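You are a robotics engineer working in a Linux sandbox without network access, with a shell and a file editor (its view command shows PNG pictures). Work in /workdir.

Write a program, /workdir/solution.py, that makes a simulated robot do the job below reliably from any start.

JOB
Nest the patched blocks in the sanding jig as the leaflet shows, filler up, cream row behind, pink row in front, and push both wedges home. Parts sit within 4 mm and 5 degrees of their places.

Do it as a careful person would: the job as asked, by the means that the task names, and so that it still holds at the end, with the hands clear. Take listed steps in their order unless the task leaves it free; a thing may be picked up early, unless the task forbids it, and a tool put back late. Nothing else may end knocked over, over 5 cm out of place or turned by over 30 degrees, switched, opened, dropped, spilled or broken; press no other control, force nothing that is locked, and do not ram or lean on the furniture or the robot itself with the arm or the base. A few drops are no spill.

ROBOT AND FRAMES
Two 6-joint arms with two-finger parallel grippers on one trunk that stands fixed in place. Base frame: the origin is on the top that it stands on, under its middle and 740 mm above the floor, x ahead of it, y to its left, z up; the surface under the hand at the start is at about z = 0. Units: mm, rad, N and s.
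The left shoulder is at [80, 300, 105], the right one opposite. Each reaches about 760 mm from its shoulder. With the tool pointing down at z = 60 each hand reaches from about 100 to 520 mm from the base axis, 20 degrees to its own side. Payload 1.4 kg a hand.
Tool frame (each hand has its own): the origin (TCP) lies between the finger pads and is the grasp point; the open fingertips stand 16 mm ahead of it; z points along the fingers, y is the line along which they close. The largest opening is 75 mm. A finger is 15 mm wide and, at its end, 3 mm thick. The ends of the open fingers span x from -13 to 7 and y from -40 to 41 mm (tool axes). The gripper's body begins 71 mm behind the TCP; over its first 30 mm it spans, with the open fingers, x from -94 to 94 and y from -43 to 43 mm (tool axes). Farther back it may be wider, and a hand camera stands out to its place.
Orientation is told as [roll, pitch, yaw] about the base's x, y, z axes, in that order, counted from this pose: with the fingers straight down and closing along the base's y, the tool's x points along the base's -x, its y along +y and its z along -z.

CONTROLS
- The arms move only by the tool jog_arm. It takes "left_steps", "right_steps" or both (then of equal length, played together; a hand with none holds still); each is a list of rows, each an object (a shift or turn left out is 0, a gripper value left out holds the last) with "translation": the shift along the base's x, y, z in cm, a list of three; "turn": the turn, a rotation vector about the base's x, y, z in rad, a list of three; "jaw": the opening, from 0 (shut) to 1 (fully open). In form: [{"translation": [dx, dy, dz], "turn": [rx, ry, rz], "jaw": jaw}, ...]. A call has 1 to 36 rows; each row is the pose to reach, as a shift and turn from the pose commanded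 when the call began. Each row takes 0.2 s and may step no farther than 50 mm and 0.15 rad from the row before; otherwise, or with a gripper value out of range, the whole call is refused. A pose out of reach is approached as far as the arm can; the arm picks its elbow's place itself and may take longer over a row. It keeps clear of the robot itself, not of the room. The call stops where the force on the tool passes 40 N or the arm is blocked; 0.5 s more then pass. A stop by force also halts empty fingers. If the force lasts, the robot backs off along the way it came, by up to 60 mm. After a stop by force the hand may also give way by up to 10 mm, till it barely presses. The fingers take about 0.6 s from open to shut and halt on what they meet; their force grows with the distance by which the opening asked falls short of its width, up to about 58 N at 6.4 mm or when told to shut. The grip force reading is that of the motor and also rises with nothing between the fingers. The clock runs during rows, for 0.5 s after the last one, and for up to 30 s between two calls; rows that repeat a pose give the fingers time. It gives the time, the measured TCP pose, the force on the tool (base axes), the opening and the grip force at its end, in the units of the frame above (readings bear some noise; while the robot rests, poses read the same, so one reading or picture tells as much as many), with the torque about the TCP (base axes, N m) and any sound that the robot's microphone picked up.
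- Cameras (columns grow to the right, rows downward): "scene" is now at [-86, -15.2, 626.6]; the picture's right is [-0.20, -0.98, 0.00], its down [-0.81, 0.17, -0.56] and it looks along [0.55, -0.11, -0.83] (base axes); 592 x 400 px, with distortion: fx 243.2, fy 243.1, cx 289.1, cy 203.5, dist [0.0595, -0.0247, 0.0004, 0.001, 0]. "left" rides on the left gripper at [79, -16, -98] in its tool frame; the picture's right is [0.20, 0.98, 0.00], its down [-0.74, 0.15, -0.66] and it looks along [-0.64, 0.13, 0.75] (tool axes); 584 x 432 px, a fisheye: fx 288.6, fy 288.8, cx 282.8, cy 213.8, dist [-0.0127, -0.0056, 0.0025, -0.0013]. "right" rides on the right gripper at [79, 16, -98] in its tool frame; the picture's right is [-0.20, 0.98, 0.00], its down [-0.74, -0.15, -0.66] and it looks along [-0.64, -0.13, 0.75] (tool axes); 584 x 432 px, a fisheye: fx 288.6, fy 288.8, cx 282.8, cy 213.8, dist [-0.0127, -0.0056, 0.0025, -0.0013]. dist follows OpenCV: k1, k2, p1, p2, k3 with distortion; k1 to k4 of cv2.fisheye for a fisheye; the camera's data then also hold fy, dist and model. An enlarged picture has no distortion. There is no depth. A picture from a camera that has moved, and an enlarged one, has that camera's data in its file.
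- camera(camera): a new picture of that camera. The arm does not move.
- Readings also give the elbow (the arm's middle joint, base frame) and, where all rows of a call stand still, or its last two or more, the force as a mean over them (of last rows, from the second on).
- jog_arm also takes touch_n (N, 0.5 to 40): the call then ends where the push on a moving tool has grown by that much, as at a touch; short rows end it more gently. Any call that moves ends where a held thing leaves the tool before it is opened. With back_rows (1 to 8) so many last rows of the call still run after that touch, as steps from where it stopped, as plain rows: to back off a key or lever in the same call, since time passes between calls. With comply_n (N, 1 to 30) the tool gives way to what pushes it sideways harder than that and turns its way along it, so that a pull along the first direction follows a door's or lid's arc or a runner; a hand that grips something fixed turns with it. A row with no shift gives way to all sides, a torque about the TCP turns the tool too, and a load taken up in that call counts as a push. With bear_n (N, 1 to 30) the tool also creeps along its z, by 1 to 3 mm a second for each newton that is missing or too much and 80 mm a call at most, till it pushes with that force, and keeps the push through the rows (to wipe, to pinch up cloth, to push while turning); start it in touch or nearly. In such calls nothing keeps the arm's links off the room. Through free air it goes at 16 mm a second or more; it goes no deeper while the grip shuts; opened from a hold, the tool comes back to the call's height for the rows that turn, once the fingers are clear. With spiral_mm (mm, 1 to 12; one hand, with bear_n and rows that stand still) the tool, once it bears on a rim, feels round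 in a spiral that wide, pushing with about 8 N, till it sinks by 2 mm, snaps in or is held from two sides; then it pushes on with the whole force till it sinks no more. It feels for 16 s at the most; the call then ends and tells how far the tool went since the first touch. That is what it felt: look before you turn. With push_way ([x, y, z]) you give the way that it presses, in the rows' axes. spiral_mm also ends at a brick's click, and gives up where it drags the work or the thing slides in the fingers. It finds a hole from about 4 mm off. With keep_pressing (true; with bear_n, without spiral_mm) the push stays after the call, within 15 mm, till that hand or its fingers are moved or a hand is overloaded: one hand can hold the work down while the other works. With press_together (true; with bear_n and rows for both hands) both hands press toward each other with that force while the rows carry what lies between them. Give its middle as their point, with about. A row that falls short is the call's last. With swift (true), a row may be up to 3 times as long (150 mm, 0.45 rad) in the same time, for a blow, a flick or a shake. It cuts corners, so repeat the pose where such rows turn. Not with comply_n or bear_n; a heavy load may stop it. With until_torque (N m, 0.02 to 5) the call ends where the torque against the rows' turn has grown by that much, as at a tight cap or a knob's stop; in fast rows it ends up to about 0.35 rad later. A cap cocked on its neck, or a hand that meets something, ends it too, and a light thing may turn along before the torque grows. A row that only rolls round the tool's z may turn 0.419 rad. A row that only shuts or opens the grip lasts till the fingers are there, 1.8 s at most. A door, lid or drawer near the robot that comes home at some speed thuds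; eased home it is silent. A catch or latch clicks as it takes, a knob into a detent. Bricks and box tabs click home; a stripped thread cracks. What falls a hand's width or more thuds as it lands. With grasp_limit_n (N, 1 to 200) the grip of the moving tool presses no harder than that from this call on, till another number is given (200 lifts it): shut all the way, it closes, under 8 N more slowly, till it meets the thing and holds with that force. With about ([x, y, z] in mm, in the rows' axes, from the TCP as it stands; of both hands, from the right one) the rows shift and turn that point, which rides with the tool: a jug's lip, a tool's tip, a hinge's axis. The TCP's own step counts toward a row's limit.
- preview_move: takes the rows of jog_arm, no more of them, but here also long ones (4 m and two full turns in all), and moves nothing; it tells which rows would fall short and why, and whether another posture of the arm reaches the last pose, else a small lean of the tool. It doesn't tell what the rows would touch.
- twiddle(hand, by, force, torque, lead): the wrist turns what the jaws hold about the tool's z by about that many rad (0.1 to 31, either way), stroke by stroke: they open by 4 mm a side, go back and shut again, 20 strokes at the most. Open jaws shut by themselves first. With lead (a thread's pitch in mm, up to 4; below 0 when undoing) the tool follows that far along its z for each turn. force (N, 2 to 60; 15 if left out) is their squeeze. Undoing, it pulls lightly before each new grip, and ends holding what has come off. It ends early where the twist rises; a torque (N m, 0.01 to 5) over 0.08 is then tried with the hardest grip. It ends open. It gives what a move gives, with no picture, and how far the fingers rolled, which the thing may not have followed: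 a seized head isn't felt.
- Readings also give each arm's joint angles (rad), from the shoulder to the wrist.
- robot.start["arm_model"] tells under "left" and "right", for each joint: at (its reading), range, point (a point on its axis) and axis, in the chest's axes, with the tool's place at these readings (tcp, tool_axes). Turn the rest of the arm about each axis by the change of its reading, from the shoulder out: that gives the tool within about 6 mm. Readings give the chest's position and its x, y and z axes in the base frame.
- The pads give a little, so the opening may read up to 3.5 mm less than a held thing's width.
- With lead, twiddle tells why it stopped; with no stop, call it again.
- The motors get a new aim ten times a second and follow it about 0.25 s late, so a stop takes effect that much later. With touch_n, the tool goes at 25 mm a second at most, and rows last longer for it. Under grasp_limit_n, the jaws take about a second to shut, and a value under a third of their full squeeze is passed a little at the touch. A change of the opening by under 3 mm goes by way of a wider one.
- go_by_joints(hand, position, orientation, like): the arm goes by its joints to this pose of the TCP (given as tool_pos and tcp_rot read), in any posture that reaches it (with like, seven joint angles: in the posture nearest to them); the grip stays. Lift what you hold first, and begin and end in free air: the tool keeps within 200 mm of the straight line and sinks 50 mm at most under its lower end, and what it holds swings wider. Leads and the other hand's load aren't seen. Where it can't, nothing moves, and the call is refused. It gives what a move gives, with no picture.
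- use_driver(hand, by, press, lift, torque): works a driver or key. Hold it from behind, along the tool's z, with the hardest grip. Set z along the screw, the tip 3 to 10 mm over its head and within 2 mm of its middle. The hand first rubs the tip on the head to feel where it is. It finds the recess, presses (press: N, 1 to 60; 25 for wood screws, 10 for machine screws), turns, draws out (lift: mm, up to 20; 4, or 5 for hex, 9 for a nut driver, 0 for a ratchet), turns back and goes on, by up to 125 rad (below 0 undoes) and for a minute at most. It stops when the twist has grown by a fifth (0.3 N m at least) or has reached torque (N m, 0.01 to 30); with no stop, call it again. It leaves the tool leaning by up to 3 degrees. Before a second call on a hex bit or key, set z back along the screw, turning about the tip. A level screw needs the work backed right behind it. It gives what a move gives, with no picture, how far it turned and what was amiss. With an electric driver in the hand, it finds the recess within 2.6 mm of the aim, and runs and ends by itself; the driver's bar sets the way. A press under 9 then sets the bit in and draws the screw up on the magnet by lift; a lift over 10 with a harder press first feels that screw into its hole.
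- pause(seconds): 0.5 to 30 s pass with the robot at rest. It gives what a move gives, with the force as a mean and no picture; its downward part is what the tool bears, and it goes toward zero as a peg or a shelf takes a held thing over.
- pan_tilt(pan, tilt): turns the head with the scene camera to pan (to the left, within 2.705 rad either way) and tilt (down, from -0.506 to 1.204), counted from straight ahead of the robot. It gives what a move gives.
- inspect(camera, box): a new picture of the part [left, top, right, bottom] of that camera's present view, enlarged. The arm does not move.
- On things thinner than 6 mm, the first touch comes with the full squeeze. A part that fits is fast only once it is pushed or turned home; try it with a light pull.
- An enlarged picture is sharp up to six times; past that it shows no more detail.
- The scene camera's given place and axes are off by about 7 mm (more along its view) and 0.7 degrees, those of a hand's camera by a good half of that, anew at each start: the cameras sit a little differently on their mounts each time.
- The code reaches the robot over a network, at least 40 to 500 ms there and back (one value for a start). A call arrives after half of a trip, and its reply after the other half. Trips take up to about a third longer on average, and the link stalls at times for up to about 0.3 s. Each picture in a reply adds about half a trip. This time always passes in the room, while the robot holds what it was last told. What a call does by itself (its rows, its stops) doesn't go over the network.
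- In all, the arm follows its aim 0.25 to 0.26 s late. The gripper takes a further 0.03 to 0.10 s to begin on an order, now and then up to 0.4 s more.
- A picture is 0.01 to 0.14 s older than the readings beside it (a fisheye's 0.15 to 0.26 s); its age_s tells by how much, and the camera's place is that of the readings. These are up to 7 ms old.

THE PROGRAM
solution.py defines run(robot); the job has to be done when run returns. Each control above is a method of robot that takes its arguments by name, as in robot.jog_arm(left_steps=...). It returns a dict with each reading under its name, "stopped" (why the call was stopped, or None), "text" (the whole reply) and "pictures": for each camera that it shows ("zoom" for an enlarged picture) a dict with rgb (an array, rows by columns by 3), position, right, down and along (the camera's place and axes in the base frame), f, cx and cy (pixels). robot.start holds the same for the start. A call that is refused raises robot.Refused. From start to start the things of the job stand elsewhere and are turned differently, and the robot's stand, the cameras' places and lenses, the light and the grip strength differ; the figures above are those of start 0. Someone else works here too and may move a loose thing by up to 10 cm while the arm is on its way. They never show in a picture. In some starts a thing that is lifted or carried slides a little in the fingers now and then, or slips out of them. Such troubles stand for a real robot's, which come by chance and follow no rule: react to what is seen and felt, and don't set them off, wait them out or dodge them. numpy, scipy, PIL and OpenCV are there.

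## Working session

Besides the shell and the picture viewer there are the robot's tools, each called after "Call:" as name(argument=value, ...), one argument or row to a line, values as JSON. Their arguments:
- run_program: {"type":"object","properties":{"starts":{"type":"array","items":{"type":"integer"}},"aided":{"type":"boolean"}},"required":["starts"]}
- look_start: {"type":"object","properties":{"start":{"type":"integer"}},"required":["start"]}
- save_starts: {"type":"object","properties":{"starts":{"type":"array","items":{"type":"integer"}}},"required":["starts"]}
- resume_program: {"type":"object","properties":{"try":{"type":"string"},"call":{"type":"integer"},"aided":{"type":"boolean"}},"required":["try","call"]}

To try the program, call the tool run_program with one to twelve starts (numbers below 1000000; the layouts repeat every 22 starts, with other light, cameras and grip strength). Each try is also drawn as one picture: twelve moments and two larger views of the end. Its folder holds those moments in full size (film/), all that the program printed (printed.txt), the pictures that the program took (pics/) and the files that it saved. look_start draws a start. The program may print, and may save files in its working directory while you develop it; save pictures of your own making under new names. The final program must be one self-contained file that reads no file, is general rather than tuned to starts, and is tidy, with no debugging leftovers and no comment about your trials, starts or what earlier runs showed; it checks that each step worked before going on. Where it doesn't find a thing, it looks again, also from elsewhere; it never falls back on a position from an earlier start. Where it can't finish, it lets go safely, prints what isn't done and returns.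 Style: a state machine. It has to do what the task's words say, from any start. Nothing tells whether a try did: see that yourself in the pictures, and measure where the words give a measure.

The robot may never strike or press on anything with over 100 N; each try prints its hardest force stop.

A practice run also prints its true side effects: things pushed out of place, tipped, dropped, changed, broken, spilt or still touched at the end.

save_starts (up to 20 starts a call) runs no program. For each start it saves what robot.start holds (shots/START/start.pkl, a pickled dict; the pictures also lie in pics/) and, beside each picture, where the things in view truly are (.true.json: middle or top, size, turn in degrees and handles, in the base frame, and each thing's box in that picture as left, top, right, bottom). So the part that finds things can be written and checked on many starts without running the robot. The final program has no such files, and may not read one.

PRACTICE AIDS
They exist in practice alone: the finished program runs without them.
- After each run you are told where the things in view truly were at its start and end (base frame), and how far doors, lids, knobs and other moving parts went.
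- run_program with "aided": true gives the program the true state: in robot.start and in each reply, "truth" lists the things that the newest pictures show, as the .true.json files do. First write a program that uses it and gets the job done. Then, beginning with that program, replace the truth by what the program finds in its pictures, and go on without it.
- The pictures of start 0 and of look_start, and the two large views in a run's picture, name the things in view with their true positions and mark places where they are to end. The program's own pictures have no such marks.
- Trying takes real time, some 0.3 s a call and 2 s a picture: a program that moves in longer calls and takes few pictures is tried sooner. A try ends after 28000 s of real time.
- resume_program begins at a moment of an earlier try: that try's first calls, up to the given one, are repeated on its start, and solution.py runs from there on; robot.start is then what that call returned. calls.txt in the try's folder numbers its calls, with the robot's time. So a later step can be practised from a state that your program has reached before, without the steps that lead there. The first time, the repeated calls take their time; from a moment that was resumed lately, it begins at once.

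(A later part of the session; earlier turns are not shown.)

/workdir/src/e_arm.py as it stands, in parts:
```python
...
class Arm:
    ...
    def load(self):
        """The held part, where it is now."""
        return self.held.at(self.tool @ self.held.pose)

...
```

View /workdir/runs/013_start0/film.png

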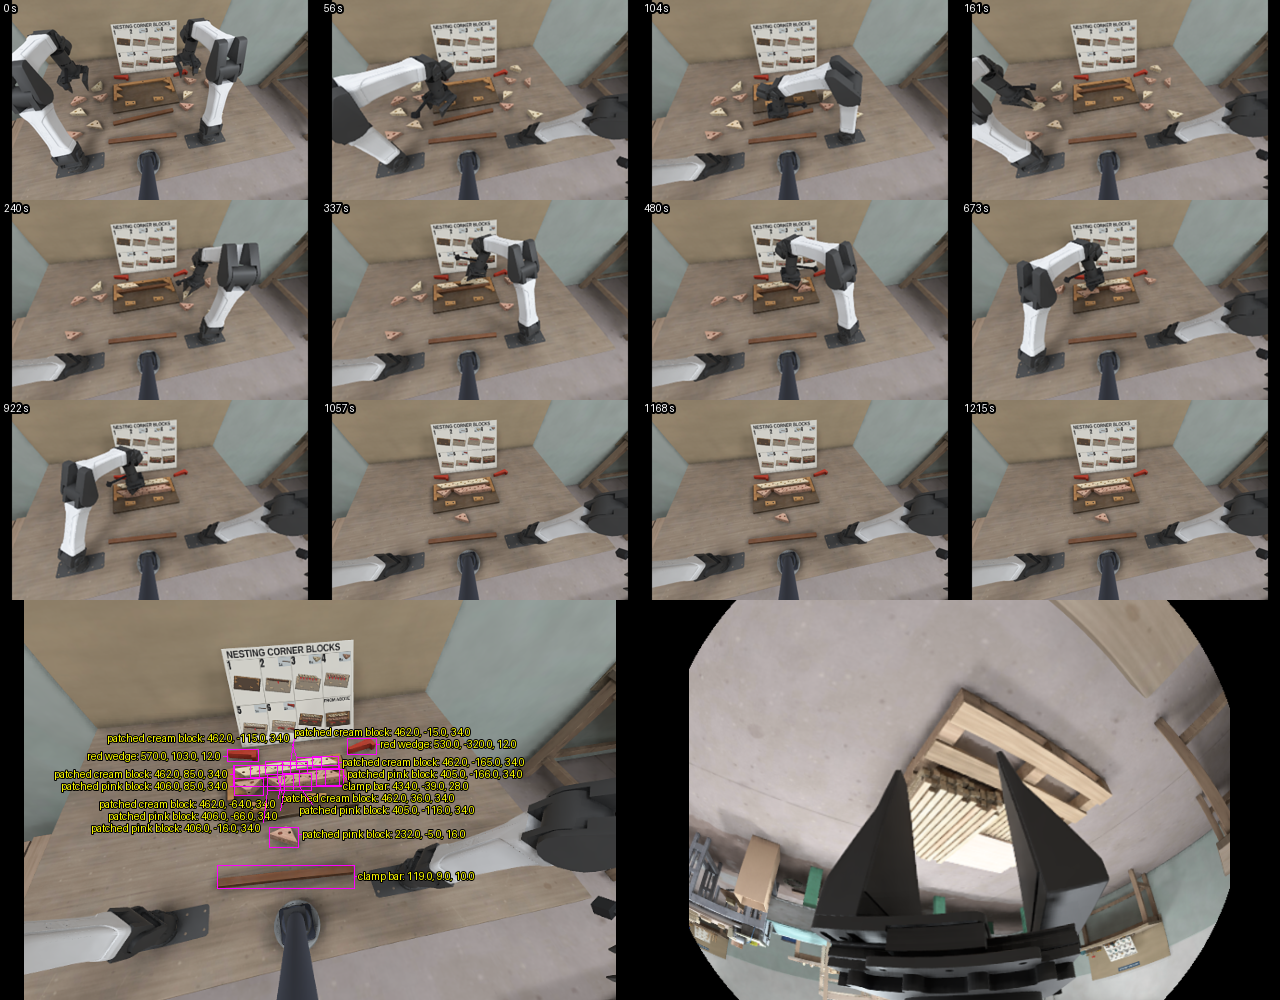

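```bash
cd /workdir && sed -n '533,606p' runs/013_start0/trace.txt | grep -v "track\|STATE" | cut -c1-230
```

```text
[219] send left 13 None {} None [-2.55 -0.21 -2.35  0.13  0.79  0.25] [-0.9 -0.2 -0.5] 35.10
[220] held 0.95 1 [-0.41  0.18  0.26  0.03 -0.81 -0.  ]
[220] locate left 0.96 524.64 [ 0.22  0.47 -0.31 -0.03  0.02  0.1 ] exp [0.94 0.95 0.63] left [0.24 0.3  0.28 0.12 0.05 0.06]
[220] entry [-6.  0. -0.] [-3. -6. -0.] 3.50
[221] send left 2 None {} None [-2.57 -0.11 -2.67 -0.07  1.22  0.09] [ 2.5 -1.7  0.2] 35.10
[222] send left 14 None {'touch_n': 12.0} None [-4.3  -3.39  1.46 -0.72  0.85  0.48] [-0.2 -2.3  4.1] 35.10
[223] held 0.89 1 [ 0.14 -0.01 -0.03  0.01  0.18  0.08]
[223] locate left 0.97 460.46 [-1.21 -1.8   0.41 -0.15  0.01 -0.22] exp [0.95 0.95 0.62] left [0.22 0.22 0.26 0.12 0.05 0.06]
[223] SEAT 1 0 [-5.51 -4.63  0.67 -0.64  0.81  0.09]
[224] send left 3 None {'touch_n': 12.0} None [-4.43 -3.98  1.92 -0.84  0.96  0.35] [-3.7 -0.3  3. ] 35.10
[225] held 0.90 1 [ 0.03  0.04  0.05 -0.02  0.11  0.01]
[225] locate left 0.97 466.68 [-1.57 -1.72  0.38 -0.24  0.06 -0.28] exp [0.94 0.94 0.62] left [0.22 0.21 0.26 0.11 0.05 0.06]
[225] SEAT 1 1 [-3.75 -3.21  0.84 -0.82  0.96  0.28]
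[226] send left 3 None {'touch_n': 12.0} None [-4.75 -4.06  1.88 -0.84  0.98  0.27] [-1.2 -2.1  5.3] 35.10
[227] held 0.90 1 [ 0.03  0.    0.   -0.02  0.05  0.02]
[227] locate left 0.97 468.98 [-1.52 -1.69  0.33 -0.19  0.1  -0.27] exp [0.94 0.94 0.62] left [0.23 0.21 0.27 0.11 0.05 0.06]
[227] SEAT 1 2 [-3.65 -3.08  0.81 -0.74  0.99  0.26]
[228] send left 7 None {} None [-1.9  -0.23 -2.5   0.29  0.4  -0.16] [-0.4 -0.1 -1.5] 35.10
[229] held 0.95 1 [-0.01 -0.01 -0.09  0.04 -0.03 -0.04]
[229] locate left 0.95 526.72 [ 0.35  0.99 -0.51  0.07 -0.02  0.06] exp [0.93 0.94 0.62] left [0.24 0.29 0.26 0.11 0.05 0.06]
[229] entry [-5.5  0.  -0. ] [-2.5 -5.5 -0. ] 3.50
[230] send left 2 None {} None [-3.28  0.8  -2.67  0.06  1.03  0.25] [-0.4  0.  -0.7] 35.10
[231] send left 14 None {'touch_n': 12.0} None [-3.31 -2.8   1.15 -0.47  0.71  0.4 ] [ 0.8 -3.8  6.4] 35.10
[232] held 0.91 1 [ 0.24 -0.03 -0.04  0.    0.39  0.06]
[232] locate left 0.96 460.98 [-1.19 -1.35  0.12 -0.09  0.02 -0.16] exp [0.93 0.93 0.62] left [0.22 0.21 0.26 0.11 0.05 0.06]
[232] SEAT 2 0 [-4.64 -3.82  0.27 -0.22  0.72  0.13]
[233] send left 3 None {'touch_n': 12.0} None [-4.68 -3.65  1.78 -0.58  1.09  0.41] [-4.  -1.2  3.5] 35.10
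[234] held 0.90 1 [-0.    0.02  0.02 -0.03  0.03  0.02]
[234] locate left 0.97 468.53 [-1.21 -1.5   0.1  -0.21  0.05 -0.27] exp [0.93 0.93 0.62] left [0.22 0.21 0.26 0.11 0.05 0.06]
[234] SEAT 2 1 [-3.75 -3.19  0.76 -0.66  1.06  0.3 ]
[235] send left 3 None {'touch_n': 12.0} None [-4.88 -4.03  1.69 -0.86  1.09  0.28] [ 0.8 -3.8  7.3] 35.10
[236] held 0.90 1 [ 0.04  0.    0.01 -0.03  0.1   0.03]
[236] locate left 0.97 468.48 [-1.12 -1.48  0.14 -0.07  0.03 -0.24] exp [0.93 0.93 0.62] left [0.23 0.21 0.27 0.12 0.05 0.06]
[236] SEAT 2 2 [-3.62 -3.04  0.68 -0.61  1.01  0.29]
[237] send left 7 None {} None [-1.67  0.06 -2.82  0.23  0.4  -0.05] [-0.5  0.4 -1.6] 35.10
[238] held 0.98 1 [-0.04 -0.   -0.02  0.05  0.02 -0.02]
[238] locate left 0.96 528.59 [ 0.49  0.95 -0.55  0.1   0.02  0.04] exp [0.92 0.93 0.62] left [0.24 0.29 0.27 0.12 0.05 0.06]
[238] TROUBLE the pink block has slid too far in the fingers
```

```bash
cd /workdir && for s in 2 4 5 7 10 15; do echo "== $s"; grep "PLAN\|TROUBLE\|SEAT\|PUSHED\|FINAL" runs/013_start$s/trace.txt | awk '{ if ($2=="PLAN") {s=""; for(i=1;i<=NF && $i!~/^\[ *-?[0-9]*\./ ;i++) s=s" "$i; print substr($0,1,75)} else if ($2=="SEAT") {gsub(/ +/," "); print substr($0,1,60)} else print substr($0,1,120)}' > /tmp/sum$s.txt; wc -l /tmp/sum$s.txt; done; cat /tmp/sum2.txt
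```

```text
== 2
77 /tmp/sum2.txt
== 4
93 /tmp/sum4.txt
== 5
19 /tmp/sum5.txt
== 7
80 /tmp/sum7.txt
== 10
47 /tmp/sum10.txt
== 15
22 /tmp/sum15.txt
[33] PLAN middle bar approach left [-310.89   -1.26   98.41] [-47.5   0.  -
[41] TROUBLE the left arm has no free way
[42] PLAN middle bar carry left [-310.92   -1.26   98.39] [-315.  -35.   90
[49] PLAN middle bar approach left [-206.25  -43.88   91.03] [-47.5   0.  -
[62] SEAT 1 0 [-0.39 -0.18 -0.74 0.11 -0.23 -0.2 ]
[65] PLAN cream block 1 from the left approach left [-128.23  455.57  104.0
[77] SEAT 1 0 [-0.79 -1.6 0.21 0.23 -0.31 0.03]
[80] PLAN cream block 2 from the left approach left [-261.14  275.09  -99.1
[92] SEAT 1 0 [ 0.15 -2.7 3.69 -0.3 -0.38 -0.03]
[94] SEAT 1 1 [ 0.08 -3.07 2.98 -1.31 -0.61 0.23]
[96] SEAT 1 2 [ 0.02 -2.85 2.76 -1.42 -0.5 0.16]
[99] PLAN cream block 6 from the left approach right [ -40.39 -407.44  -89.
[115] SEAT 1 0 [-0.7 0.86 0.5 -0.11 0.04 -0.1 ]
[118] PLAN cream block 5 from the left approach left [-320.3  -340.07   93.
[130] TROUBLE the cream block has slid too far in the fingers
[130] PLAN cream block 5 from the left carry left [-320.32 -340.02   93.23]
[137] PLAN cream block 5 from the left approach left [-246.37   35.29   89.
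[149] SEAT 1 0 [-0.37 -0.29 -0.19 -0.14 0.14 -0.11]
[152] PLAN cream block 4 from the left approach left [-116.78 -250.99  -94.
[162] TROUBLE the cream block has slid too far in the fingers
[162] PLAN cream block 4 from the left carry left [-116.73 -251.06  -94.34]
[169] PLAN cream block 4 from the left approach left [-52.51 267.2   93.11]
[182] SEAT 1 0 [-0.43 -2.2 8.48 -0.68 -0.05 -0.27]
[187] SEAT 2 0 [-0.99 -1.82 8.05 -0.46 -0.1 0.21]
[192] SEAT 3 0 [-0.23 -0.69 0.04 0.11 0.03 -0.04]
[195] PLAN cream block 3 from the left approach left [-245.55  -69.11 -119.
[208] SEAT 1 0 [-1.48 -1.29 0.47 -0.22 0.59 0.01]
[210] SEAT 1 1 [-1.52 -1.03 0.02 -0.03 0.67 0.09]
[213] PLAN pink block 6 from the left approach left [-231.59 -298.51  -98.9
[226] SEAT 1 0 [-1.52 1.3 0.4 0.33 0.04 0.09]
[228] SEAT 1 1 [-1.38 1.3 0.37 0.38 0.18 0.11]
[231] PLAN pink block 5 from the left approach right [-208.19 -411.13  -21.
[246] SEAT 1 0 [-4.77 3.73 0.35 -0.11 0.91 0.15]
[248] SEAT 1 1 [-1.54 1.67 0.69 0.59 0.52 0.1 ]
[251] PLAN pink block 1 from the left approach left [ -50.03 -268.81   72.1
[263] TROUBLE the pink block has slid too far in the fingers
[263] PLAN pink block 1 from the left carry left [ -50.11 -268.79   72.06] 
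[270] PLAN pink block 1 from the left approach left [-69.69 279.32 120.01] 
[282] SEAT 1 0 [-1.79 -2.46 0.26 0.19 0.18 -0.29]
[284] SEAT 1 1 [-1.67 -1.6 -0.06 -0.35 0.48 -0.31]
[287] PLAN pink block 2 from the left approach left [-132.73  262.   -132.1
[299] SEAT 1 0 [-1.21 -2.29 0.25 -0.11 0.35 -0.05]
[301] SEAT 1 1 [-0.98 -1.72 -0.05 -0.69 0.32 0.07]
[304] PLAN pink block 3 from the left approach left [  60.8   334.37 -105.0
[317] SEAT 1 0 [-2.99 -6.44 0.29 -1.1 0.45 0.31]
[319] SEAT 1 1 [-0.3 -1.79 0.62 -1.2 0.26 0.2 ]
[322] PLAN cream block 6 from the left approach left [ -17.62 -129.22  -89.
[334] SEAT 1 0 [-0.58 0.79 0.21 0.01 0.06 0.16]
[337] PLAN cream block 4 from the left approach left [-16.82 -29.07 -90.34]
[349] SEAT 1 0 [-0.21 -2.08 0.03 -0.54 0.12 -0.1 ]
[351] SEAT 1 1 [-0.43 -1.57 -0.79 -0.54 0.03 -0.01]
[354] PLAN pink block 4 from the left approach left [-324.94  335.27   88.2
[367] SEAT 1 0 [-3.33 1.34 3.98 0.08 0.36 -0.21]
[369] SEAT 1 1 [-3.22 1.22 3.27 0.07 0.48 -0.06]
[371] SEAT 1 2 [-3.09 1.25 2.96 0.27 0.54 -0.06]
[374] PLAN front bar approach left [-315.45  -35.65   89.96] [-113.    0.  
[389] SEAT 2 0 [ 0.47 0.33 -0.59 -0.53 -0.07 0.16]
[392] PLAN front bar push left [-111.89    0.28  -89.64] [ -0.46 302.52  41
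[396] PUSHED 2.17 [-6.2 -0.1 -0.7]
[398] PLAN cream block 5 from the left approach left [-15.84 -79.74  89.94]
[410] SEAT 1 0 [-1.29 -1.63 2.56 -0.65 0.14 -0. ]
[412] SEAT 1 1 [-1.35 -1.63 2.1 -0.77 0.31 0.04]
[415] PLAN left wedge approach left [  72.03  198.19 -130.96] [-140.    25.
[427] SEAT 1 0 [-0.97 1.27 -0.71 0.34 0.15 0.32]
[430] PLAN cream block 1 from the left approach left [-16.32 127.66  90.38]
[442] SEAT 1 0 [-0.23 -0.06 0.14 -0.01 0.12 0.25]
[445] PLAN left wedge push left [-141.77   25.65  -88.94] [ -0.57 318.41  4
[449] PUSHED 3.10 [ 0.  -5.2 -0.2]
[451] TROUBLE the middle bar is blocked by a part that lies astray
[464] TROUBLE the middle bar is blocked by a part that lies astray
[475] TROUBLE the middle bar is blocked by a part that lies astray
[486] TROUBLE the middle bar is blocked by a part that lies astray
[497] TROUBLE the middle bar is blocked by a part that lies astray
[508] TROUBLE the middle bar is blocked by a part that lies astray
[519] TROUBLE the middle bar is blocked by a part that lies astray
[530] TROUBLE the middle bar is blocked by a part that lies astray
[551] FINAL [None, (0.3, -0.0, 0.1), (-0.2, 0.6, -0.6), (-1.5, -2.1, -0.5), (0.2, -3.4, 0.2), (-0.7, 0.5, -0.5), (-0.0, 
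```

```bash
cd /workdir && grep "^\[31[7-9]\]\|^\[32[0-2]\]\|^\[39[6-8]\]\|^\[45[01]\]" runs/013_start2/trace.txt | cut -c1-200; tail -3 runs/013_start2/trace.txt
```

```text
[317] held 0.85 1 [ 0.01  0.06 -0.05 -0.17  0.24  0.09]
[317] locate left 0.87 239.87 [-0.79 -1.91  0.95 -0.16  0.15 -0.05] exp [0.94 0.95 0.61] left [0.33 0.46 0.54 0.1  0.08 0.11]
[317] track bar [-46.67   0.95 -90.09] [-0.54  0.38  0.05] 1.00 61.05
[317] track cream [-18.3  125.89  90.24] [-0.4  -0.53  0.15] 0.95 56.40
[317] track cream [-18.21  76.79 -89.98] [-0.18  0.62  0.03] 0.92 105.20
[317] track cream [ -18.75 -126.28  -89.38] [ 0.13 -0.4   0.81] 0.91 31.75
[317] track cream [-18.21 -27.4  -90.08] [-2.79  3.1   0.25] 0.85 28.03
[317] track cream [-18.07  23.7   90.29] [-0.24  0.58  0.3 ] 0.95 104.60
[317] track pink [ -76.15 -125.95  -88.77] [-0.2  -1.24  0.52] 0.98 51.67
[317] track pink [-75.2  -72.24  90.23] [ 0.02  1.16 -0.03] 1.00 69.93
[317] track pink [-75.49 123.19  89.56] [ 0.22 -0.82  1.01] 0.79 48.20
[317] track pink [-72.99  72.95 -90.3 ] [-0.06  0.01  0.13] 0.53 32.80
[317] SEAT 1 0 [-2.99 -6.44  0.29 -1.1   0.45  0.31]
[318] send left 3 None {'touch_n': 12.0} None [-1.5  -3.16  1.77 -1.34  0.43  0.21] [ 0.5 -0.8  5. ] 35.10
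[319] held 0.84 1 [ 0.1   0.04 -0.08 -0.13  0.12  0.07]
[319] locate left 0.87 245.73 [-0.26 -1.71  0.62 -0.14  0.12 -0.05] exp [0.94 0.95 0.61] left [0.34 0.54 0.55 0.1  0.08 0.12]
[319] track bar [-46.29   1.29 -90.09] [ 0.38  0.34 -0.  ] 1.00 57.20
[319] track cream [-17.86 125.99  90.49] [0.45 0.1  0.24] 0.95 63.90
[319] track cream [-17.91  76.16 -89.92] [ 0.3  -0.63  0.06] 0.95 105.20
[319] track cream [ -18.83 -126.36  -90.4 ] [-0.08 -0.08 -1.02] 0.87 42.75
[319] track cream [-18.03 -78.03  89.53] [ 0.   -0.02 -0.28] 0.91 8.15
[319] track cream [-15.4  -29.9  -89.85] [0.01 0.59 0.48] 0.77 18.06
[319] track cream [-17.66  23.61  90.18] [ 0.41 -0.1  -0.11] 0.99 104.55
[319] track pink [ -76.   -126.57  -89.12] [ 0.15 -0.62 -0.35] 0.98 46.52
[319] track pink [-74.86 -72.06  90.13] [ 0.34  0.18 -0.09] 1.00 68.50
[319] track pink [-74.65 124.51  89.57] [0.85 1.32 0.01] 0.84 50.20
[319] track pink [-74.76  75.41 -90.34] [-1.81  2.48  0.09] 1.00 32.20
[319] SEAT 1 1 [-0.3  -1.79  0.62 -1.2   0.26  0.2 ]
[319] STATE release
[320] send left 3 48.80 {} None [-1.6  -2.86  1.17 -1.11  0.43  0.22] [-0.69 -0.65  2.89] 48.80
[321] send left 5 None {} None [-0.6  -0.45 -2.93 -0.11  0.    0.  ] [ 1.  -0.2 -1.3] 48.80
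[322] locate left 0.92 369.37 [ 0.67  0.81  1.29  0.18 -0.01 -0.12] exp [0.93 0.94 0.61] left [0.3  0.43 0.21 0.06 0.06 0.09]
[322] track bar [-44.82   0.37 -90.51] [ 1.47 -0.92 -0.42] 0.96 37.69
[322] track cream [-15.46 124.26  89.99] [ 2.39 -1.74 -0.49] 0.73 67.20
[322] track cream [-16.02  75.67 -90.32] [ 1.89 -0.5  -0.4 ] 0.89 105.20
[322] track cream [ -17.62 -129.22  -89.82] [ 1.2  -2.86  0.58] 0.92 68.76
[322] track cream [-17.13 -80.63  88.39] [ 0.9  -2.62 -1.43] 0.80 30.68
[322] track cream [-16.82 -29.07 -90.34] [-1.41  1.43 -0.01] 0.91 62.53
[322] track cream [-15.63  21.78  89.9 ] [ 2.02 -1.84 -0.28] 0.96 105.79
[322] track pink [ -75.82 -127.75  -89.39] [ 0.17 -1.18 -0.27] 0.93 81.46
[322] track pink [-74.22 -74.2   89.98] [ 0.63 -2.15 -0.16] 0.99 87.49
[322] track pink [-72.85 123.68  89.3 ] [ 1.79 -0.84 -0.27] 0.86 30.40
[322] track pink [-73.92  75.21 -90.81] [ 0.84 -0.2  -0.47] 1.00 58.90
[322] track pink [-73.15  23.13  89.85] [ 1.15 -1.14 -0.35] 0.91 94.60
[322] track pink [-73.15  23.07  89.86] [ 0.   -0.06  0.01] 0.82 94.60
[322] STATE choose
[322] PLAN cream block 6 from the left approach left [ -17.62 -129.22  -89.82] [ -18.   -124.65  -90.  ] 51.80 [ -0.59 465.29  57.55  -0.98   0.    -0.35] [ -0.59 462.46  57.55  -0.99  -0.    -0.35]
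[322] STATE approach
[396] send left 6 None {'touch_n': 22.0} None [-12.03   1.1   -0.68  -0.44   2.49   0.79] [-6.2 -0.1 -0.7] 0.00
[396] PUSHED 2.17 [-6.2 -0.1 -0.7]
[397] send left 9 None {} None [ 0.36  0.13 -2.73 -0.4  -0.09 -0.12] [ 0.1 -0.4 -0.9] 0.00
[398] locate left 0.99 167.57 [-0.36  0.49  0.38  0.08 -0.42  0.09] exp [0.92 0.92 0.61] left [0.53 0.47 0.48 0.13 0.17 0.1 ]
[398] track bar [-45.46   0.25 -90.08] [ 1.67 -0.01  0.35] 1.00 9.00
[398] track cream [-16.37 124.4   90.79] [ 1.77 -1.6   1.1 ] 0.82 56.00
[398] track cream [-16.86  75.91 -90.19] [ 1.66 -0.11  0.18] 0.88 106.60
[398] track cream [-15.84 -79.74  89.94] [ 2.88 -1.3   0.17] 0.96 75.63
[398] track cream [-16.52  23.98  89.98] [ 2.1  -0.41  0.29] 0.96 107.30
[398] track pink [-73.76 -77.19  89.72] [-1.45  0.17 -0.09] 0.90 23.40
[398] track pink [-73.15 122.9   90.01] [ 1.29  0.73 -0.19] 0.85 35.90
[398] track pink [-73.81  74.54 -90.27] [ 0.78  0.21 -0.67] 0.98 88.70
[398] track pink [-73.41  23.51  89.86] [ 1.32  0.52 -0.01] 0.95 108.00
[398] track cream [-17.05 -28.27 -90.28] [ 1.48 -1.02  2.6 ] 0.88 105.90
[398] track pink [-77.5  -23.62 -90.15] [-1.03  0.3  -0.22] 0.56 76.00
[398] track bar [-102.22    0.     89.63] [-0.22  0.   -0.37] 0.99 70.80
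[398] track bar [-102.23    0.     89.62] [-0.01  0.   -0.01] 0.99 70.80
[398] STATE choose
[398] PLAN cream block 5 from the left approach left [-15.84 -79.74  89.94] [-18.   -75.35  90.  ] 51.80 [ -0.51 443.63  57.13   2.07   0.     0.17] [ -0.5  439.62  57.13   2.07   0.     0.17]
[398] STATE approach
[450] send left 11 None {} None [-0.28  0.59 -3.56 -0.11  0.09 -0.01] [ 0.5 -0.4 -1. ] 0.30
[451] locate left 0.97 385.02 [-0.11  0.25 -0.43 -0.03 -0.04  0.  ] exp [0.91 0.91 0.61] left [0.23 0.3  0.28 0.05 0.1  0.06]
[451] track bar [-51.78   0.75 -90.33] [-2.17  0.2  -1.07] 0.86 93.27
[451] track cream [-16.65  27.05  89.77] [-0.36  0.65 -0.07] 0.53 5.70
[451] track pink [-74.74 -76.18  89.51] [ 0.34 -0.77 -0.35] 0.94 83.36
[451] track pink [-73.4  124.27  90.5 ] [1.14 0.88 0.66] 0.94 59.70
[451] track pink [-74.59  73.73 -90.5 ] [ 0.66 -0.54 -0.16] 0.87 46.80
[451] track pink [-74.32  23.64  90.41] [0.72 0.6  1.15] 0.91 59.20
[451] track cream [-18.84 -24.7  -90.66] [-1.2  -0.42 -0.57] 0.92 77.35
[451] track pink [-75.11 -25.   -90.57] [0.63 0.23 0.06] 0.78 105.20
[451] track bar [-102.87    0.63   89.6 ] [ 0.58 -0.51 -0.08] 0.98 194.05
[451] track cream [-17.84 -78.76  89.39] [ 0.4   1.08 -0.25] 0.95 101.87
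[451] track wedge [-131.09   95.83  -90.32] [-0.09  0.33 -0.32] 0.99 122.79
[451] track cream [-17.86 124.28  89.58] [ 0.12 -0.37 -0.41] 0.77 6.13
[451] track wedge [-131.1    95.84  -90.32] [-0.01  0.01  0.  ] 0.99 122.79
[451] STATE choose
[451] TROUBLE the middle bar is blocked by a part that lies astray
[451] STATE recover
[551] track cream [-17.7  124.23  90.06] [ 0.    0.02 -0.01] 0.95 115.74
[551] STATE report
[551] FINAL [None, (0.3, -0.0, 0.1), (-0.2, 0.6, -0.6), (-1.5, -2.1, -0.5), (0.2, -3.4, 0.2), (-0.7, 0.5, -0.5), (-0.0, -0.4, -0.5), (-1.7, -1.7, -0.5), (-0.9, -0.9, -0.3), (0.2, -0.7, -0.4), (-0.3, -0.3, -0.5), (-0.2, -1.4, -0.1), (-0.9, -0.4, -0.6), (-0.7, 1.0, -0.4), (-0.1, 0.3, -0.3), None]
```

```bash
cd /workdir && cat /tmp/sum7.txt | cut -c1-90 | head -64; grep "part " runs/013_start7/trace.txt | head -24 | cut -c1-100
```

```text
[42] PLAN middle bar approach right [-222.37  -41.75   89.63] [-47.5  -0.  
[54] SEAT 1 0 [-0.1 0.33 0.86 0.17 -0.18 -0.05]
[57] PLAN cream block 1 from the left approach right [-48.84 262.41 110.83]
[69] SEAT 1 0 [-0.19 -0.59 -0.07 -0.09 0.03 -0.09]
[72] PLAN cream block 2 from the left approach right [-137.9   387.3  -119.
[81] TROUBLE the cream block has slid too far in the fingers
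[81] PLAN cream block 2 from the left carry right [-137.86  387.36 -119.04]
[88] PLAN cream block 2 from the left approach right [-130.41 -251.17 -101.
[100] SEAT 1 0 [-1.83 1.57 10.12 0.28 -0.36 -0.01]
[105] SEAT 2 0 [-1.9 0.01 10.05 0.08 -0.2 -0.27]
[110] SEAT 3 0 [-1.65 0.35 9.98 -0.24 0.06 0.07]
[115] SEAT 4 0 [-1.01 0.16 9.46 -0.29 -0.49 -0.18]
[120] SEAT 5 0 [-1.75 1.04 10.27 -0.02 -0.4 0.19]
[121] TROUBLE the cream block 2 from the left doesn't go in
[121] PLAN cream block 2 from the left carry right [-130.41 -251.17 -101.44
[128] PLAN cream block 2 from the left approach right [-71.47 280.36 -59.45
[140] SEAT 1 0 [-1.43 1.49 9.48 0.37 -0.18 -0.24]
[145] SEAT 2 0 [-1.81 1.16 9.75 0.04 0.08 0.11]
[150] SEAT 3 0 [-1.13 -0.39 0.27 -0.56 0.64 0.11]
[153] PLAN cream block 6 from the left approach right [-246.88  216.29  -78
[165] SEAT 1 0 [-0.79 -0.11 0.54 0.33 -0.05 0.28]
[168] PLAN cream block 5 from the left approach right [-246.33 -399.91   80
[180] SEAT 1 0 [-0.82 0.54 0.87 -1. 0.52 0.1 ]
[183] PLAN cream block 4 from the left approach right [-246.5   103.36  -59
[195] SEAT 1 0 [-0.79 -0.66 11.58 0.15 -0.73 0.4 ]
[197] TROUBLE the cream block has slid too far in the fingers
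[197] PLAN cream block 4 from the left carry right [-246.55  103.13  -59.68
[204] PLAN cream block 4 from the left approach right [  -1.59 -278.85 -119
[216] SEAT 1 0 [-1.36 -1.17 10.63 -0.2 -0.48 -0.03]
[221] SEAT 2 0 [-1.74 -1.72 10.43 -0.68 -0.12 0.18]
[226] SEAT 3 0 [-2.14 0.33 0.98 -0.18 1.02 0.04]
[228] SEAT 3 1 [-1.99 0.13 1.06 0.02 1.44 -0.14]
[231] PLAN cream block 3 from the left drag right [ -10.56 -431.14 -118.24]
[248] PLAN cream block 3 from the left approach right [-153.55  270.63  109
[261] SEAT 1 0 [-1.71 0.54 0.04 1.22 1.12 0.74]
[264] PLAN pink block 6 from the left approach right [-145.77 -486.5   -88.
[273] TROUBLE the pink block has slid too far in the fingers
[273] PLAN pink block 6 from the left carry right [-145.79 -486.52  -88.12]
[280] PLAN pink block 6 from the left approach right [-254.66  386.06   51.
[293] SEAT 1 0 [-3.51 1.7 -0.12 0.2 -0.85 0.32]
[295] SEAT 1 1 [-3.35 1.72 -0.22 0.2 -0.66 0.44]
[297] SEAT 1 2 [-3.26 1.69 -0.23 0.18 -0.67 0.45]
[302] SEAT 2 0 [-2.06 2.74 -0. -0.04 -0.57 0.65]
[304] SEAT 2 1 [-2.19 2.51 -0.15 0.12 -0.57 0.5 ]
[306] SEAT 2 2 [-2.23 2.4 -0.2 0.16 -0.54 0.48]
[309] PLAN pink block 5 from the left approach right [-106.91 -279.14 -118.
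[319] TROUBLE the pink block has slid too far in the fingers
[319] PLAN pink block 5 from the left carry right [-106.84 -279.1  -118.99]
[326] PLAN pink block 5 from the left approach right [-217.32 -277.74 -114.
[339] SEAT 1 0 [-3.27 1.34 -0.04 -0.4 1.35 0.01]
[341] SEAT 1 1 [-2.54 0.37 -0.1 0.02 1.15 -0.14]
[343] SEAT 1 2 [-2.12 -0.04 -0.07 0.2 1.1 -0.28]
[346] PLAN pink block 1 from the left approach left [  4.68 422.54 163.15] 
[359] SEAT 1 0 [-3.17 -2.47 0.18 -0.36 0.18 -0.46]
[361] SEAT 1 1 [-0.3 0.27 0.07 -0.12 0.16 -0.09]
[364] PLAN pink block 2 from the left approach right [  64.5  -149.75   75.
[377] TROUBLE the pink block has slid too far in the fingers
[377] PLAN pink block 2 from the left carry right [  64.51 -149.63   75.31]
[384] PLAN pink block 2 from the left approach right [ -72.53 -278.77   60.
[397] SEAT 1 0 [-0.84 1.37 10.21 0.28 0.26 0.23]
[402] SEAT 2 0 [-0.32 -0.82 -0.57 -0.2 0.46 -0.08]
[405] PLAN pink block 3 from the left approach right [-246.46  139.22  -60.
[418] SEAT 1 0 [-0.29 -1.51 0.11 0.16 -0.05 -0.05]
[421] PLAN pink block 4 from the left approach right [-179.   -399.89  -81.
[20] part bar [-222.37  -41.75   89.63] 0.00 1.00 550.33
[20] part wedge [ 27.45 286.76 -98.73] 0.00 0.97 362.88
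[20] part wedge [ 141.14 -272.54 -127.55] 0.00 1.00 222.99
[20] part cream [-48.84 262.41 110.83] 0.00 0.99 370.25
[20] part cream [-246.88  216.29  -78.  ] 0.00 1.00 273.15
[20] part pink [-153.59  270.67  109.64] 0.00 0.99 262.27
[20] part cream [-130.41 -251.17 -101.29] 0.00 0.99 238.70
[20] part pink [-254.66  386.06   51.77] 0.00 0.99 237.16
[20] part pink [-217.35 -277.77 -114.32] 0.00 1.00 211.00
[20] part pink [  4.72 422.54 163.17] 0.00 1.00 130.60
[20] part pink [  64.56 -149.66   75.6 ] 0.00 0.93 163.12
[20] part cream [ -10.56 -431.14 -118.24] 0.00 0.98 122.72
[20] part cream [-137.9   387.3  -119.11] 0.00 1.00 97.48
[28] part bar [-383.74 -259.42   68.42] 0.00 0.99 198.51
[28] part pink [-179.   -399.89  -81.57] 0.00 0.97 78.95
[42] part cream [-246.33 -399.91   80.97] 0.00 0.98 130.04
[42] part None [-566.14 -405.82  175.67] 0.00 0.72 63.77
[42] part None [-587.27 -387.98  179.35] 0.00 0.70 67.65
[42] part None [-574.52 -387.91 -179.06] 0.00 0.65 94.77
[42] part None [-588.66 -368.46   -4.41] 0.00 0.68 73.34
[42] part None [-560.11 -390.47 -167.38] 0.00 0.61 108.43
[248] part pink [-145.77 -486.5   -88.01] 0.00 1.00 88.96
```

View /workdir/runs/013_start7/film.png

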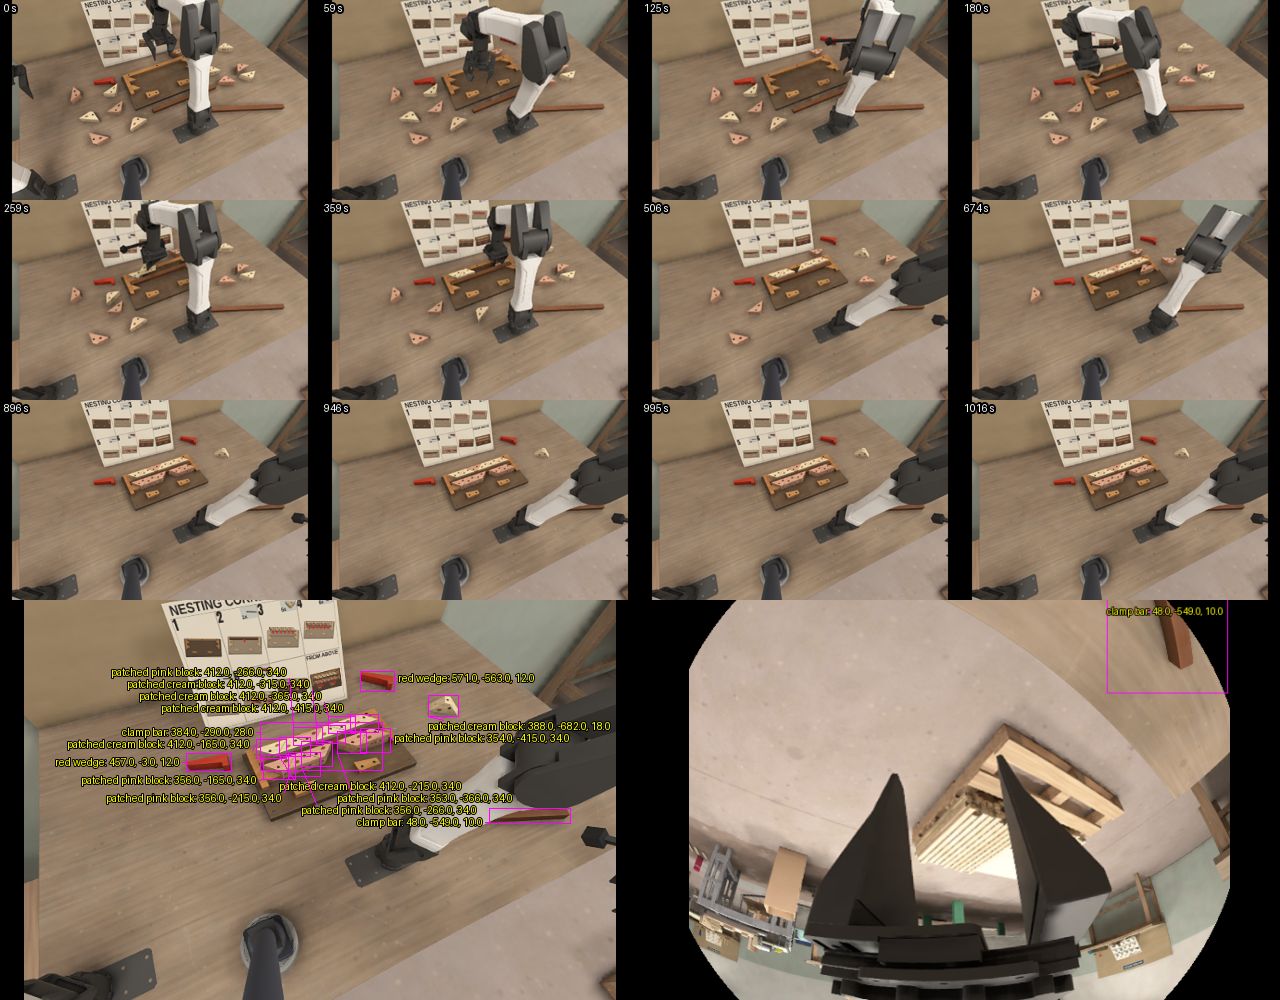

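```bash
cd /workdir && grep "^\[23[1-9]\]\|^\[24[0-8]\]" runs/013_start7/trace.txt | grep -v "track" | cut -c1-230; grep "^\[248\]" runs/013_start7/trace.txt | grep "track" | cut -c1-120
```

```text
[231] locate right 0.97 326.38 [ 0.5   0.4  -0.31 -0.02 -0.08  0.11] exp [0.92 0.92 0.61] left [0.47 0.32 0.15 0.1  0.13 0.05]
[231] STATE choose
[231] PLAN cream block 3 from the left drag right [ -10.56 -431.14 -118.24] [ -0.85 541.22  47.2    1.57  -0.26  -0.  ] [ -0.82 453.21  47.2    1.53  -0.26  -0.  ]
[231] STATE drag
[232] send right 14 0 {} None [-1.82  2.06 -4.94  1.38  0.58  0.22] [ 4.  -3.4  0.7] 0.00
[233] locate right 0.95 267.27 [-0.4  -0.69 -0.86  0.01  0.09 -0.12] exp [1.   0.97 0.7 ] left [0.53 0.37 0.51 0.11 0.18 0.09]
[234] send right 2 None {} None [-1.04 -0.15 -1.99  1.    0.27  0.17] [-2.3  2.5  0.1] 0.00
[235] locate right 0.96 274.61 [-0.12 -0.25 -0.13 -0.02 -0.   -0.08] exp [0.98 0.96 0.68] left [0.51 0.37 0.51 0.11 0.18 0.08]
[236] send right 7 None {'touch_n': 12.0} None [-1.39  0.03  3.37  0.67 -0.01  0.01] [-3.6  4.   2. ] 0.00
[237] send right 17 None {} None [-1.15 -2.2  -2.13  0.74  0.41  0.09] [ 1.7 -2.8  0.3] 0.00
[238] send right 6 None {} None [-1.95 -0.63 -4.08  0.93  0.73  0.19] [ 0.3 -0.7 -2. ] 0.00
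[238] STATE survey
[239] send right 30 0.00 {} None [-1.31  1.27 -2.06 -0.7  -0.45  0.46] [-1.2 -0.5 -0.4] 0.00
[248] part pink [-145.77 -486.5   -88.01] 0.00 1.00 88.96
[248] STATE search
[248] STATE choose
[248] PLAN cream block 3 from the left approach right [-153.55  270.63  109.66] [-18.    24.85  90.  ] 51.80 [  0.95 366.07  38.5    0.95   0.    -0.  ] [  0.15 348.8   56.5    1.41   0.    -0.  ]
[248] STATE approach
[248] track wedge [ 27.42 286.75 -98.75] [-0.02 -0.01 -0.02] 1.00 342.75
[248] track wedge [ 141.09 -272.58 -127.58] [-0.05 -0.04 -0.04] 1.00 208.97
[248] track pink [-153.55  270.63  109.66] [ 0.03 -0.03  0.02] 0.99 256.71
[248] track pink [-254.66  386.06   51.77] [-0.    0.   -0.01] 0.99 237.16
[248] track pink [-217.32 -277.74 -114.27] [0.03 0.02 0.05] 1.00 202.80
[248] track pink [  4.68 422.54 163.15] [-0.04 -0.   -0.02] 1.00 155.40
[248] track pink [  64.5  -149.75   75.58] [-0.06 -0.1  -0.02] 0.94 140.85
[248] track bar [-382.63 -258.9    68.54] [1.11 0.51 0.12] 0.93 44.90
[248] track pink [-180.2  -398.62  -81.68] [-1.19  1.28 -0.12] 0.12 71.80
[248] track bar [-48.2   -0.78  90.  ] [-0.25 -0.12 -0.05] 0.99 551.75
[248] track cream [-17.81 125.04  90.08] [ 0.06 -1.01 -0.03] 0.99 356.69
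[248] track cream [-19.17  74.99 -89.64] [-0.05  0.01  0.09] 0.98 196.28
[248] track cream [ -18.68 -124.95  -90.57] [-0.03 -0.77 -0.46] 1.00 134.37
[248] track cream [-17.99 -76.17  89.82] [-0.   -0.04  0.1 ] 0.98 107.98
[248] track cream [-19.74 -25.31 -89.94] [-0.16 -0.21  0.02] 0.99 105.20
```

```bash
cd /workdir && cat /tmp/sum10.txt | cut -c1-90 | tail -32; cat /tmp/sum15.txt | cut -c1-100; cat /tmp/sum5.txt | cut -c1-100
```

```text
[161] SEAT 1 0 [-0.59 -1.12 -0.37 0.07 0.23 -0.18]
[164] PLAN pink block 6 from the left approach right [-193.79 -365.66  -59.
[176] SEAT 1 0 [-1.85 1.08 -0.14 0.13 0.69 0.24]
[178] SEAT 1 1 [-1.42 0.23 -0.22 0.21 0.69 0.12]
[181] PLAN pink block 5 from the left approach right [-142.63  246.85   95.
[190] TROUBLE the pink block has slid too far in the fingers
[190] PLAN pink block 5 from the left carry right [-142.72  246.68   95.94]
[197] PLAN pink block 5 from the left approach right [-245.61 -107.35   89.
[209] SEAT 1 0 [-0.44 0.28 -0.16 0.17 0.5 -0.07]
[212] PLAN pink block 1 from the left approach left [  21.96  431.59 -108.8
[226] SEAT 1 0 [-1.84 -3.17 0.24 -0.4 0.19 -0.18]
[228] SEAT 1 1 [-0.5 -1.7 0.38 -0.5 0.34 0.04]
[231] PLAN pink block 2 from the left approach right [ -80.47 -241.15   81.
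[246] SEAT 1 0 [ 0.84 -3.25 4.05 0.17 -0.33 0.02]
[248] SEAT 1 1 [ 0.8 -2.5 4.07 0.11 -0.62 0.08]
[250] SEAT 1 2 [ 0.68 -1.74 3.93 0.12 -0.69 0.18]
[253] PLAN pink block 3 from the left drag left [-270.35  391.02  150.59] [
[259] TROUBLE the left arm fell short
[262] TROUBLE the left arm fell short
[270] PLAN pink block 3 from the left drag left [-270.35  391.05  150.49] [
[272] TROUBLE the left hand's camera doesn't show what was expected
[282] PLAN pink block 3 from the left drag left [-270.35  391.05  150.49] [
[284] TROUBLE the left hand's camera doesn't show what was expected
[294] PLAN pink block 3 from the left drag left [-270.35  391.05  150.49] [
[296] TROUBLE the left hand's camera doesn't show what was expected
[306] PLAN pink block 3 from the left drag left [-270.35  391.05  150.49] [
[308] TROUBLE the left hand's camera doesn't show what was expected
[318] PLAN pink block 3 from the left drag left [-270.35  391.05  150.49] [
[320] TROUBLE the left hand's camera doesn't show what was expected
[330] PLAN pink block 3 from the left drag left [-270.35  391.05  150.49] [
[332] TROUBLE the left hand's camera doesn't show what was expected
[349] FINAL [(-0.2, 0.8, -0.1), (0.4, 0.2, 0.0), (-0.0, 0.5, -0.3), (-0.5, -0.7, -0.1), (0
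[30] PLAN middle bar approach left [-270.8   -36.27   93.55] [-47.5  -0.  -
[45] SEAT 1 0 [-0.1 -0.39 0.19 0.35 -0.19 0.05]
[48] PLAN cream block 1 from the left approach left [-309.39  239.92   80.6
[62] PLAN cream block 1 from the left approach left [-279.72  139.81  119.7
[75] SEAT 1 0 [-0.02 -1.62 1.02 -0.1 0.17 -0.11]
[78] PLAN cream block 2 from the left approach left [-316.89 -297.69  101.6
[82] TROUBLE the left arm fell short
[95] PLAN cream block 2 from the left approach left [-316.89 -297.69  101.6
[100] TROUBLE the left arm fell short
[113] PLAN cream block 2 from the left approach left [-316.89 -297.69  101.
[118] TROUBLE the left arm fell short
[131] PLAN cream block 2 from the left approach left [-316.89 -297.69  101.
[136] TROUBLE the left arm fell short
[149] PLAN cream block 2 from the left approach left [-316.89 -297.69  101.
[154] TROUBLE the left arm fell short
[167] PLAN cream block 2 from the left approach left [-316.89 -297.69  101.
[172] TROUBLE the left arm fell short
[185] PLAN cream block 2 from the left approach left [-316.89 -297.69  101.
[190] TROUBLE the left arm fell short
[203] PLAN cream block 2 from the left approach left [-316.89 -297.69  101.
[208] TROUBLE the left arm fell short
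[230] FINAL [(-2.4, -0.7, -0.0), (0.0, -0.5, -0.1), None, None, None, None, None, None, None, None, 
[33] PLAN middle bar approach right [-364.9    67.73   92.  ] [-47.5   0.  
[45] SEAT 1 0 [-0.19 -0.75 -1.5 0.47 -0.14 0.07]
[48] PLAN cream block 1 from the left approach left [-74.45 269.8   90.58] 
[53] TROUBLE the cream block is not where it was
[65] PLAN cream block 1 from the left approach left [-74.45 269.8   90.58] 
[68] TROUBLE the cream block is not where it was
[80] PLAN cream block 1 from the left approach left [-74.45 269.8   90.58] 
[83] TROUBLE the cream block is not where it was
[95] PLAN cream block 1 from the left approach left [-74.45 269.8   90.58] 
[98] TROUBLE the cream block is not where it was
[110] PLAN cream block 1 from the left approach left [-74.45 269.8   90.58]
[113] TROUBLE the cream block is not where it was
[125] PLAN cream block 1 from the left approach left [-74.45 269.8   90.58]
[128] TROUBLE the cream block is not where it was
[140] PLAN cream block 1 from the left approach left [-74.45 269.8   90.58]
[143] TROUBLE the cream block is not where it was
[155] PLAN cream block 1 from the left approach left [-74.45 269.8   90.58]
[158] TROUBLE the cream block is not where it was
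[179] FINAL [(-1.9, 1.3, -0.1), None, None, None, None, None, None, None, None, None, None, None, No
```

```bash
cd /workdir && cat src/z_collect.py; cat t_plan.py; cat > t_lays.py <<'E'
from dv import *
for n in range(20):
    d={}
    for f in glob.glob(f'shots/{n}/pics/*.true.json'):
        T=json.load(open(f))
        T=T if isinstance(T,list) else T.get('things',T)
        for t in T: d[tuple(t.get('centre') or t.get('middle') or t.get('top'))]=t
    if n==0: print(list(d.values())[:3])
    far=[]
    for c,t in d.items():
        if t['name']=='leaflet' or 'jig' in t['name']: continue
        r=min(np.hypot(c[0]-60,c[1]-300*s) for s in (1,-1));far.append((round(r),t['name'].split()[-2][0]+t['name'].split()[-1][0]))
    far.sort()
    j=[(c,t) for c,t in d.items() if t['name']=='leaflet']
    print(n,len(far),[(np.round(c[:2]).tolist(),t.get('turn')) for c,t in j],'near',far[:3],'far',[f for f in far if f[0]>480])
E
python3 t_lays.py
```

```text
from f_scene import *
def run(robot):
    rig=Rig(robot);scene=Scene(rig)
    for arm in rig.arms:
        arm.find_mount()
        q0=joints_for(arm.side,arm.reading)
        arm.go([tool_at(arm.side,q0+(PARKED-q0)*k/10) for k in range(1,11)])
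    whole=scene.head_view()
    if scene.find_jig(whole):
        scene.find_leaflet(whole)
        scene.tiles(whole)
"""dry planning on stored layouts"""
from dv import *
for n in sys.argv[1:]:
    job=layout(n);sc=job.scene;devhead._ECHO.clear()
    out=[];t0=time.time();cur={a:parked_tool(a.side) for a in job.rig.arms}
    for it in range(40):
        try: s=job.choose()
        except Trouble as e:
            p=[p for p in sc.spare() if p.kind==job.place.kind];out.append('!!%s%s'%(job.place.kind,[xyw(sc.on_jig(q)).round().tolist() for q in p]))
            if not p: break
            p[0].pose=sc.jig.pose@job.place.pose;continue
        if s==job.review:break
        m=job.move;a=m.arm
        if s==job.push:
            out.append('push'+a.name[0]);m.part.pose=sc.jig.pose@job.place.pose;job.pushed.append(job.place);continue
        if s==job.drag:
            T=m.tools();d=T[2][:3,3]-T[1][:3,3];out.append('DRAG%s(%d,%d,lean%d)'%(m.part.kind[0],job.planner.distance(m.part),np.linalg.norm(d),np.degrees(np.arccos(-T[1][2,2]))));m.part.pose=shift(*d)@m.part.pose;continue
        ok=route(a,cur[a],m.way_in()[0],max(50,m.opening),job.planner.obstacles(a))
        cur={b:parked_tool(b.side) for b in job.rig.arms};cur[a]=above(a,m.goal@m.grip.pose,38)
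        out.append(('' if m.place else 'S')+m.part.kind[0]+a.name[0].upper()+str(int(round(np.degrees(polar(a.side,m.goal@m.grip.pose)[5]))))+('' if ok else '!!route')+('' if m.opening>m.grip.width+12 else '~%d'%(m.opening-m.grip.width)))
        m.part.pose=m.goal if not m.place or m.place.push else sc.jig.pose@m.place.pose
    print(n,round(time.time()-t0),' '.join(out),flush=True)
[{'name': 'patched cream block', 'centre': [240.0, 245.0, 16.0], 'size': [84.0, 36.0, 31.0], 'yaw': -109.0, 'tilt': 0, 'foot_top_z': [0.0, 31.0], 'box': [222, -104, 339, -70]}, {'name': 'patched cream block', 'centre': [339.0, 340.0, 16.0], 'size': [84.0, 36.0, 31.0], 'yaw': -102.0, 'tilt': 0, 'foot_top_z': [0.0, 31.0], 'box': [319, 3, 427, 87]}, {'name': 'patched cream block', 'centre': [341.0, -294.0, 16.0], 'size': [84.0, 36.0, 31.0], 'yaw': -65.0, 'tilt': 0, 'foot_top_z': [0.0, 31.0]}]
0 15 [([713.0, -109.0], None)] near [(150, 'pb'), (188, 'cb'), (192, 'pb')] far [(522, 'cb'), (547, 'rw')]
1 16 [] near [(130, 'cb'), (193, 'cb'), (208, 'pb')] far [(538, 'rw')]
2 16 [] near [(156, 'cb'), (179, 'cb'), (209, 'cb')] far [(482, 'rw'), (495, 'rw'), (519, 'pb')]
3 16 [] near [(141, 'pb'), (167, 'cb'), (178, 'pb')] far [(494, 'rw')]
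4 16 [] near [(132, 'cb'), (226, 'cb'), (240, 'pb')] far [(532, 'cb'), (536, 'rw'), (539, 'rw')]
5 16 [] near [(141, 'cb'), (175, 'pb'), (225, 'cb')] far [(501, 'cb'), (516, 'rw'), (556, 'rw')]
6 16 [] near [(135, 'cb'), (135, 'cb'), (197, 'pb')] far [(516, 'rw'), (540, 'rw')]
7 16 [] near [(151, 'cb'), (234, 'pb'), (249, 'cb')] far [(496, 'rw'), (554, 'cb'), (575, 'rw')]
8 16 [] near [(164, 'cb'), (195, 'cb'), (203, 'cb')] far [(495, 'pb'), (539, 'rw')]
9 16 [] near [(106, 'cb'), (162, 'pb'), (173, 'cb')] far [(505, 'rw')]
10 16 [] near [(150, 'pb'), (156, 'pb'), (208, 'cb')] far [(484, 'rw')]
11 16 [] near [(167, 'cb'), (176, 'cb'), (229, 'cb')] far [(515, 'rw'), (545, 'rw'), (547, 'pb')]
12 16 [] near [(151, 'cb'), (156, 'pb'), (171, 'cb')] far []
13 16 [] near [(183, 'pb'), (185, 'pb'), (242, 'cb')] far [(489, 'rw')]
14 16 [] near [(143, 'cb'), (188, 'cb'), (206, 'cb')] far [(505, 'pb'), (546, 'rw'), (565, 'rw')]
15 15 [([671.0, -108.0], None)] near [(187, 'cb'), (214, 'cb'), (214, 'pb')] far [(587, 'pb'), (593, 'pb'), (606, 'cb'), (715, 'rw'), (734, 'pb')]
16 16 [] near [(196, 'pb'), (200, 'cb'), (218, 'cb')] far [(482, 'cb'), (540, 'pb'), (613, 'pb'), (625, 'cb'), (677, 'rw'), (701, 'cb'), (771, 'pb')]
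17 16 [] near [(158, 'cb'), (161, 'pb'), (186, 'cb')] far [(483, 'rw'), (489, 'rw')]
18 16 [] near [(112, 'pb'), (164, 'cb'), (185, 'cb')] far [(482, 'cb')]
19 15 [([724.0, 53.0], None)] near [(195, 'cb'), (206, 'pb'), (222, 'pb')] far [(525, 'cb'), (627, 'pb'), (672, 'rw'), (719, 'cb')]
```

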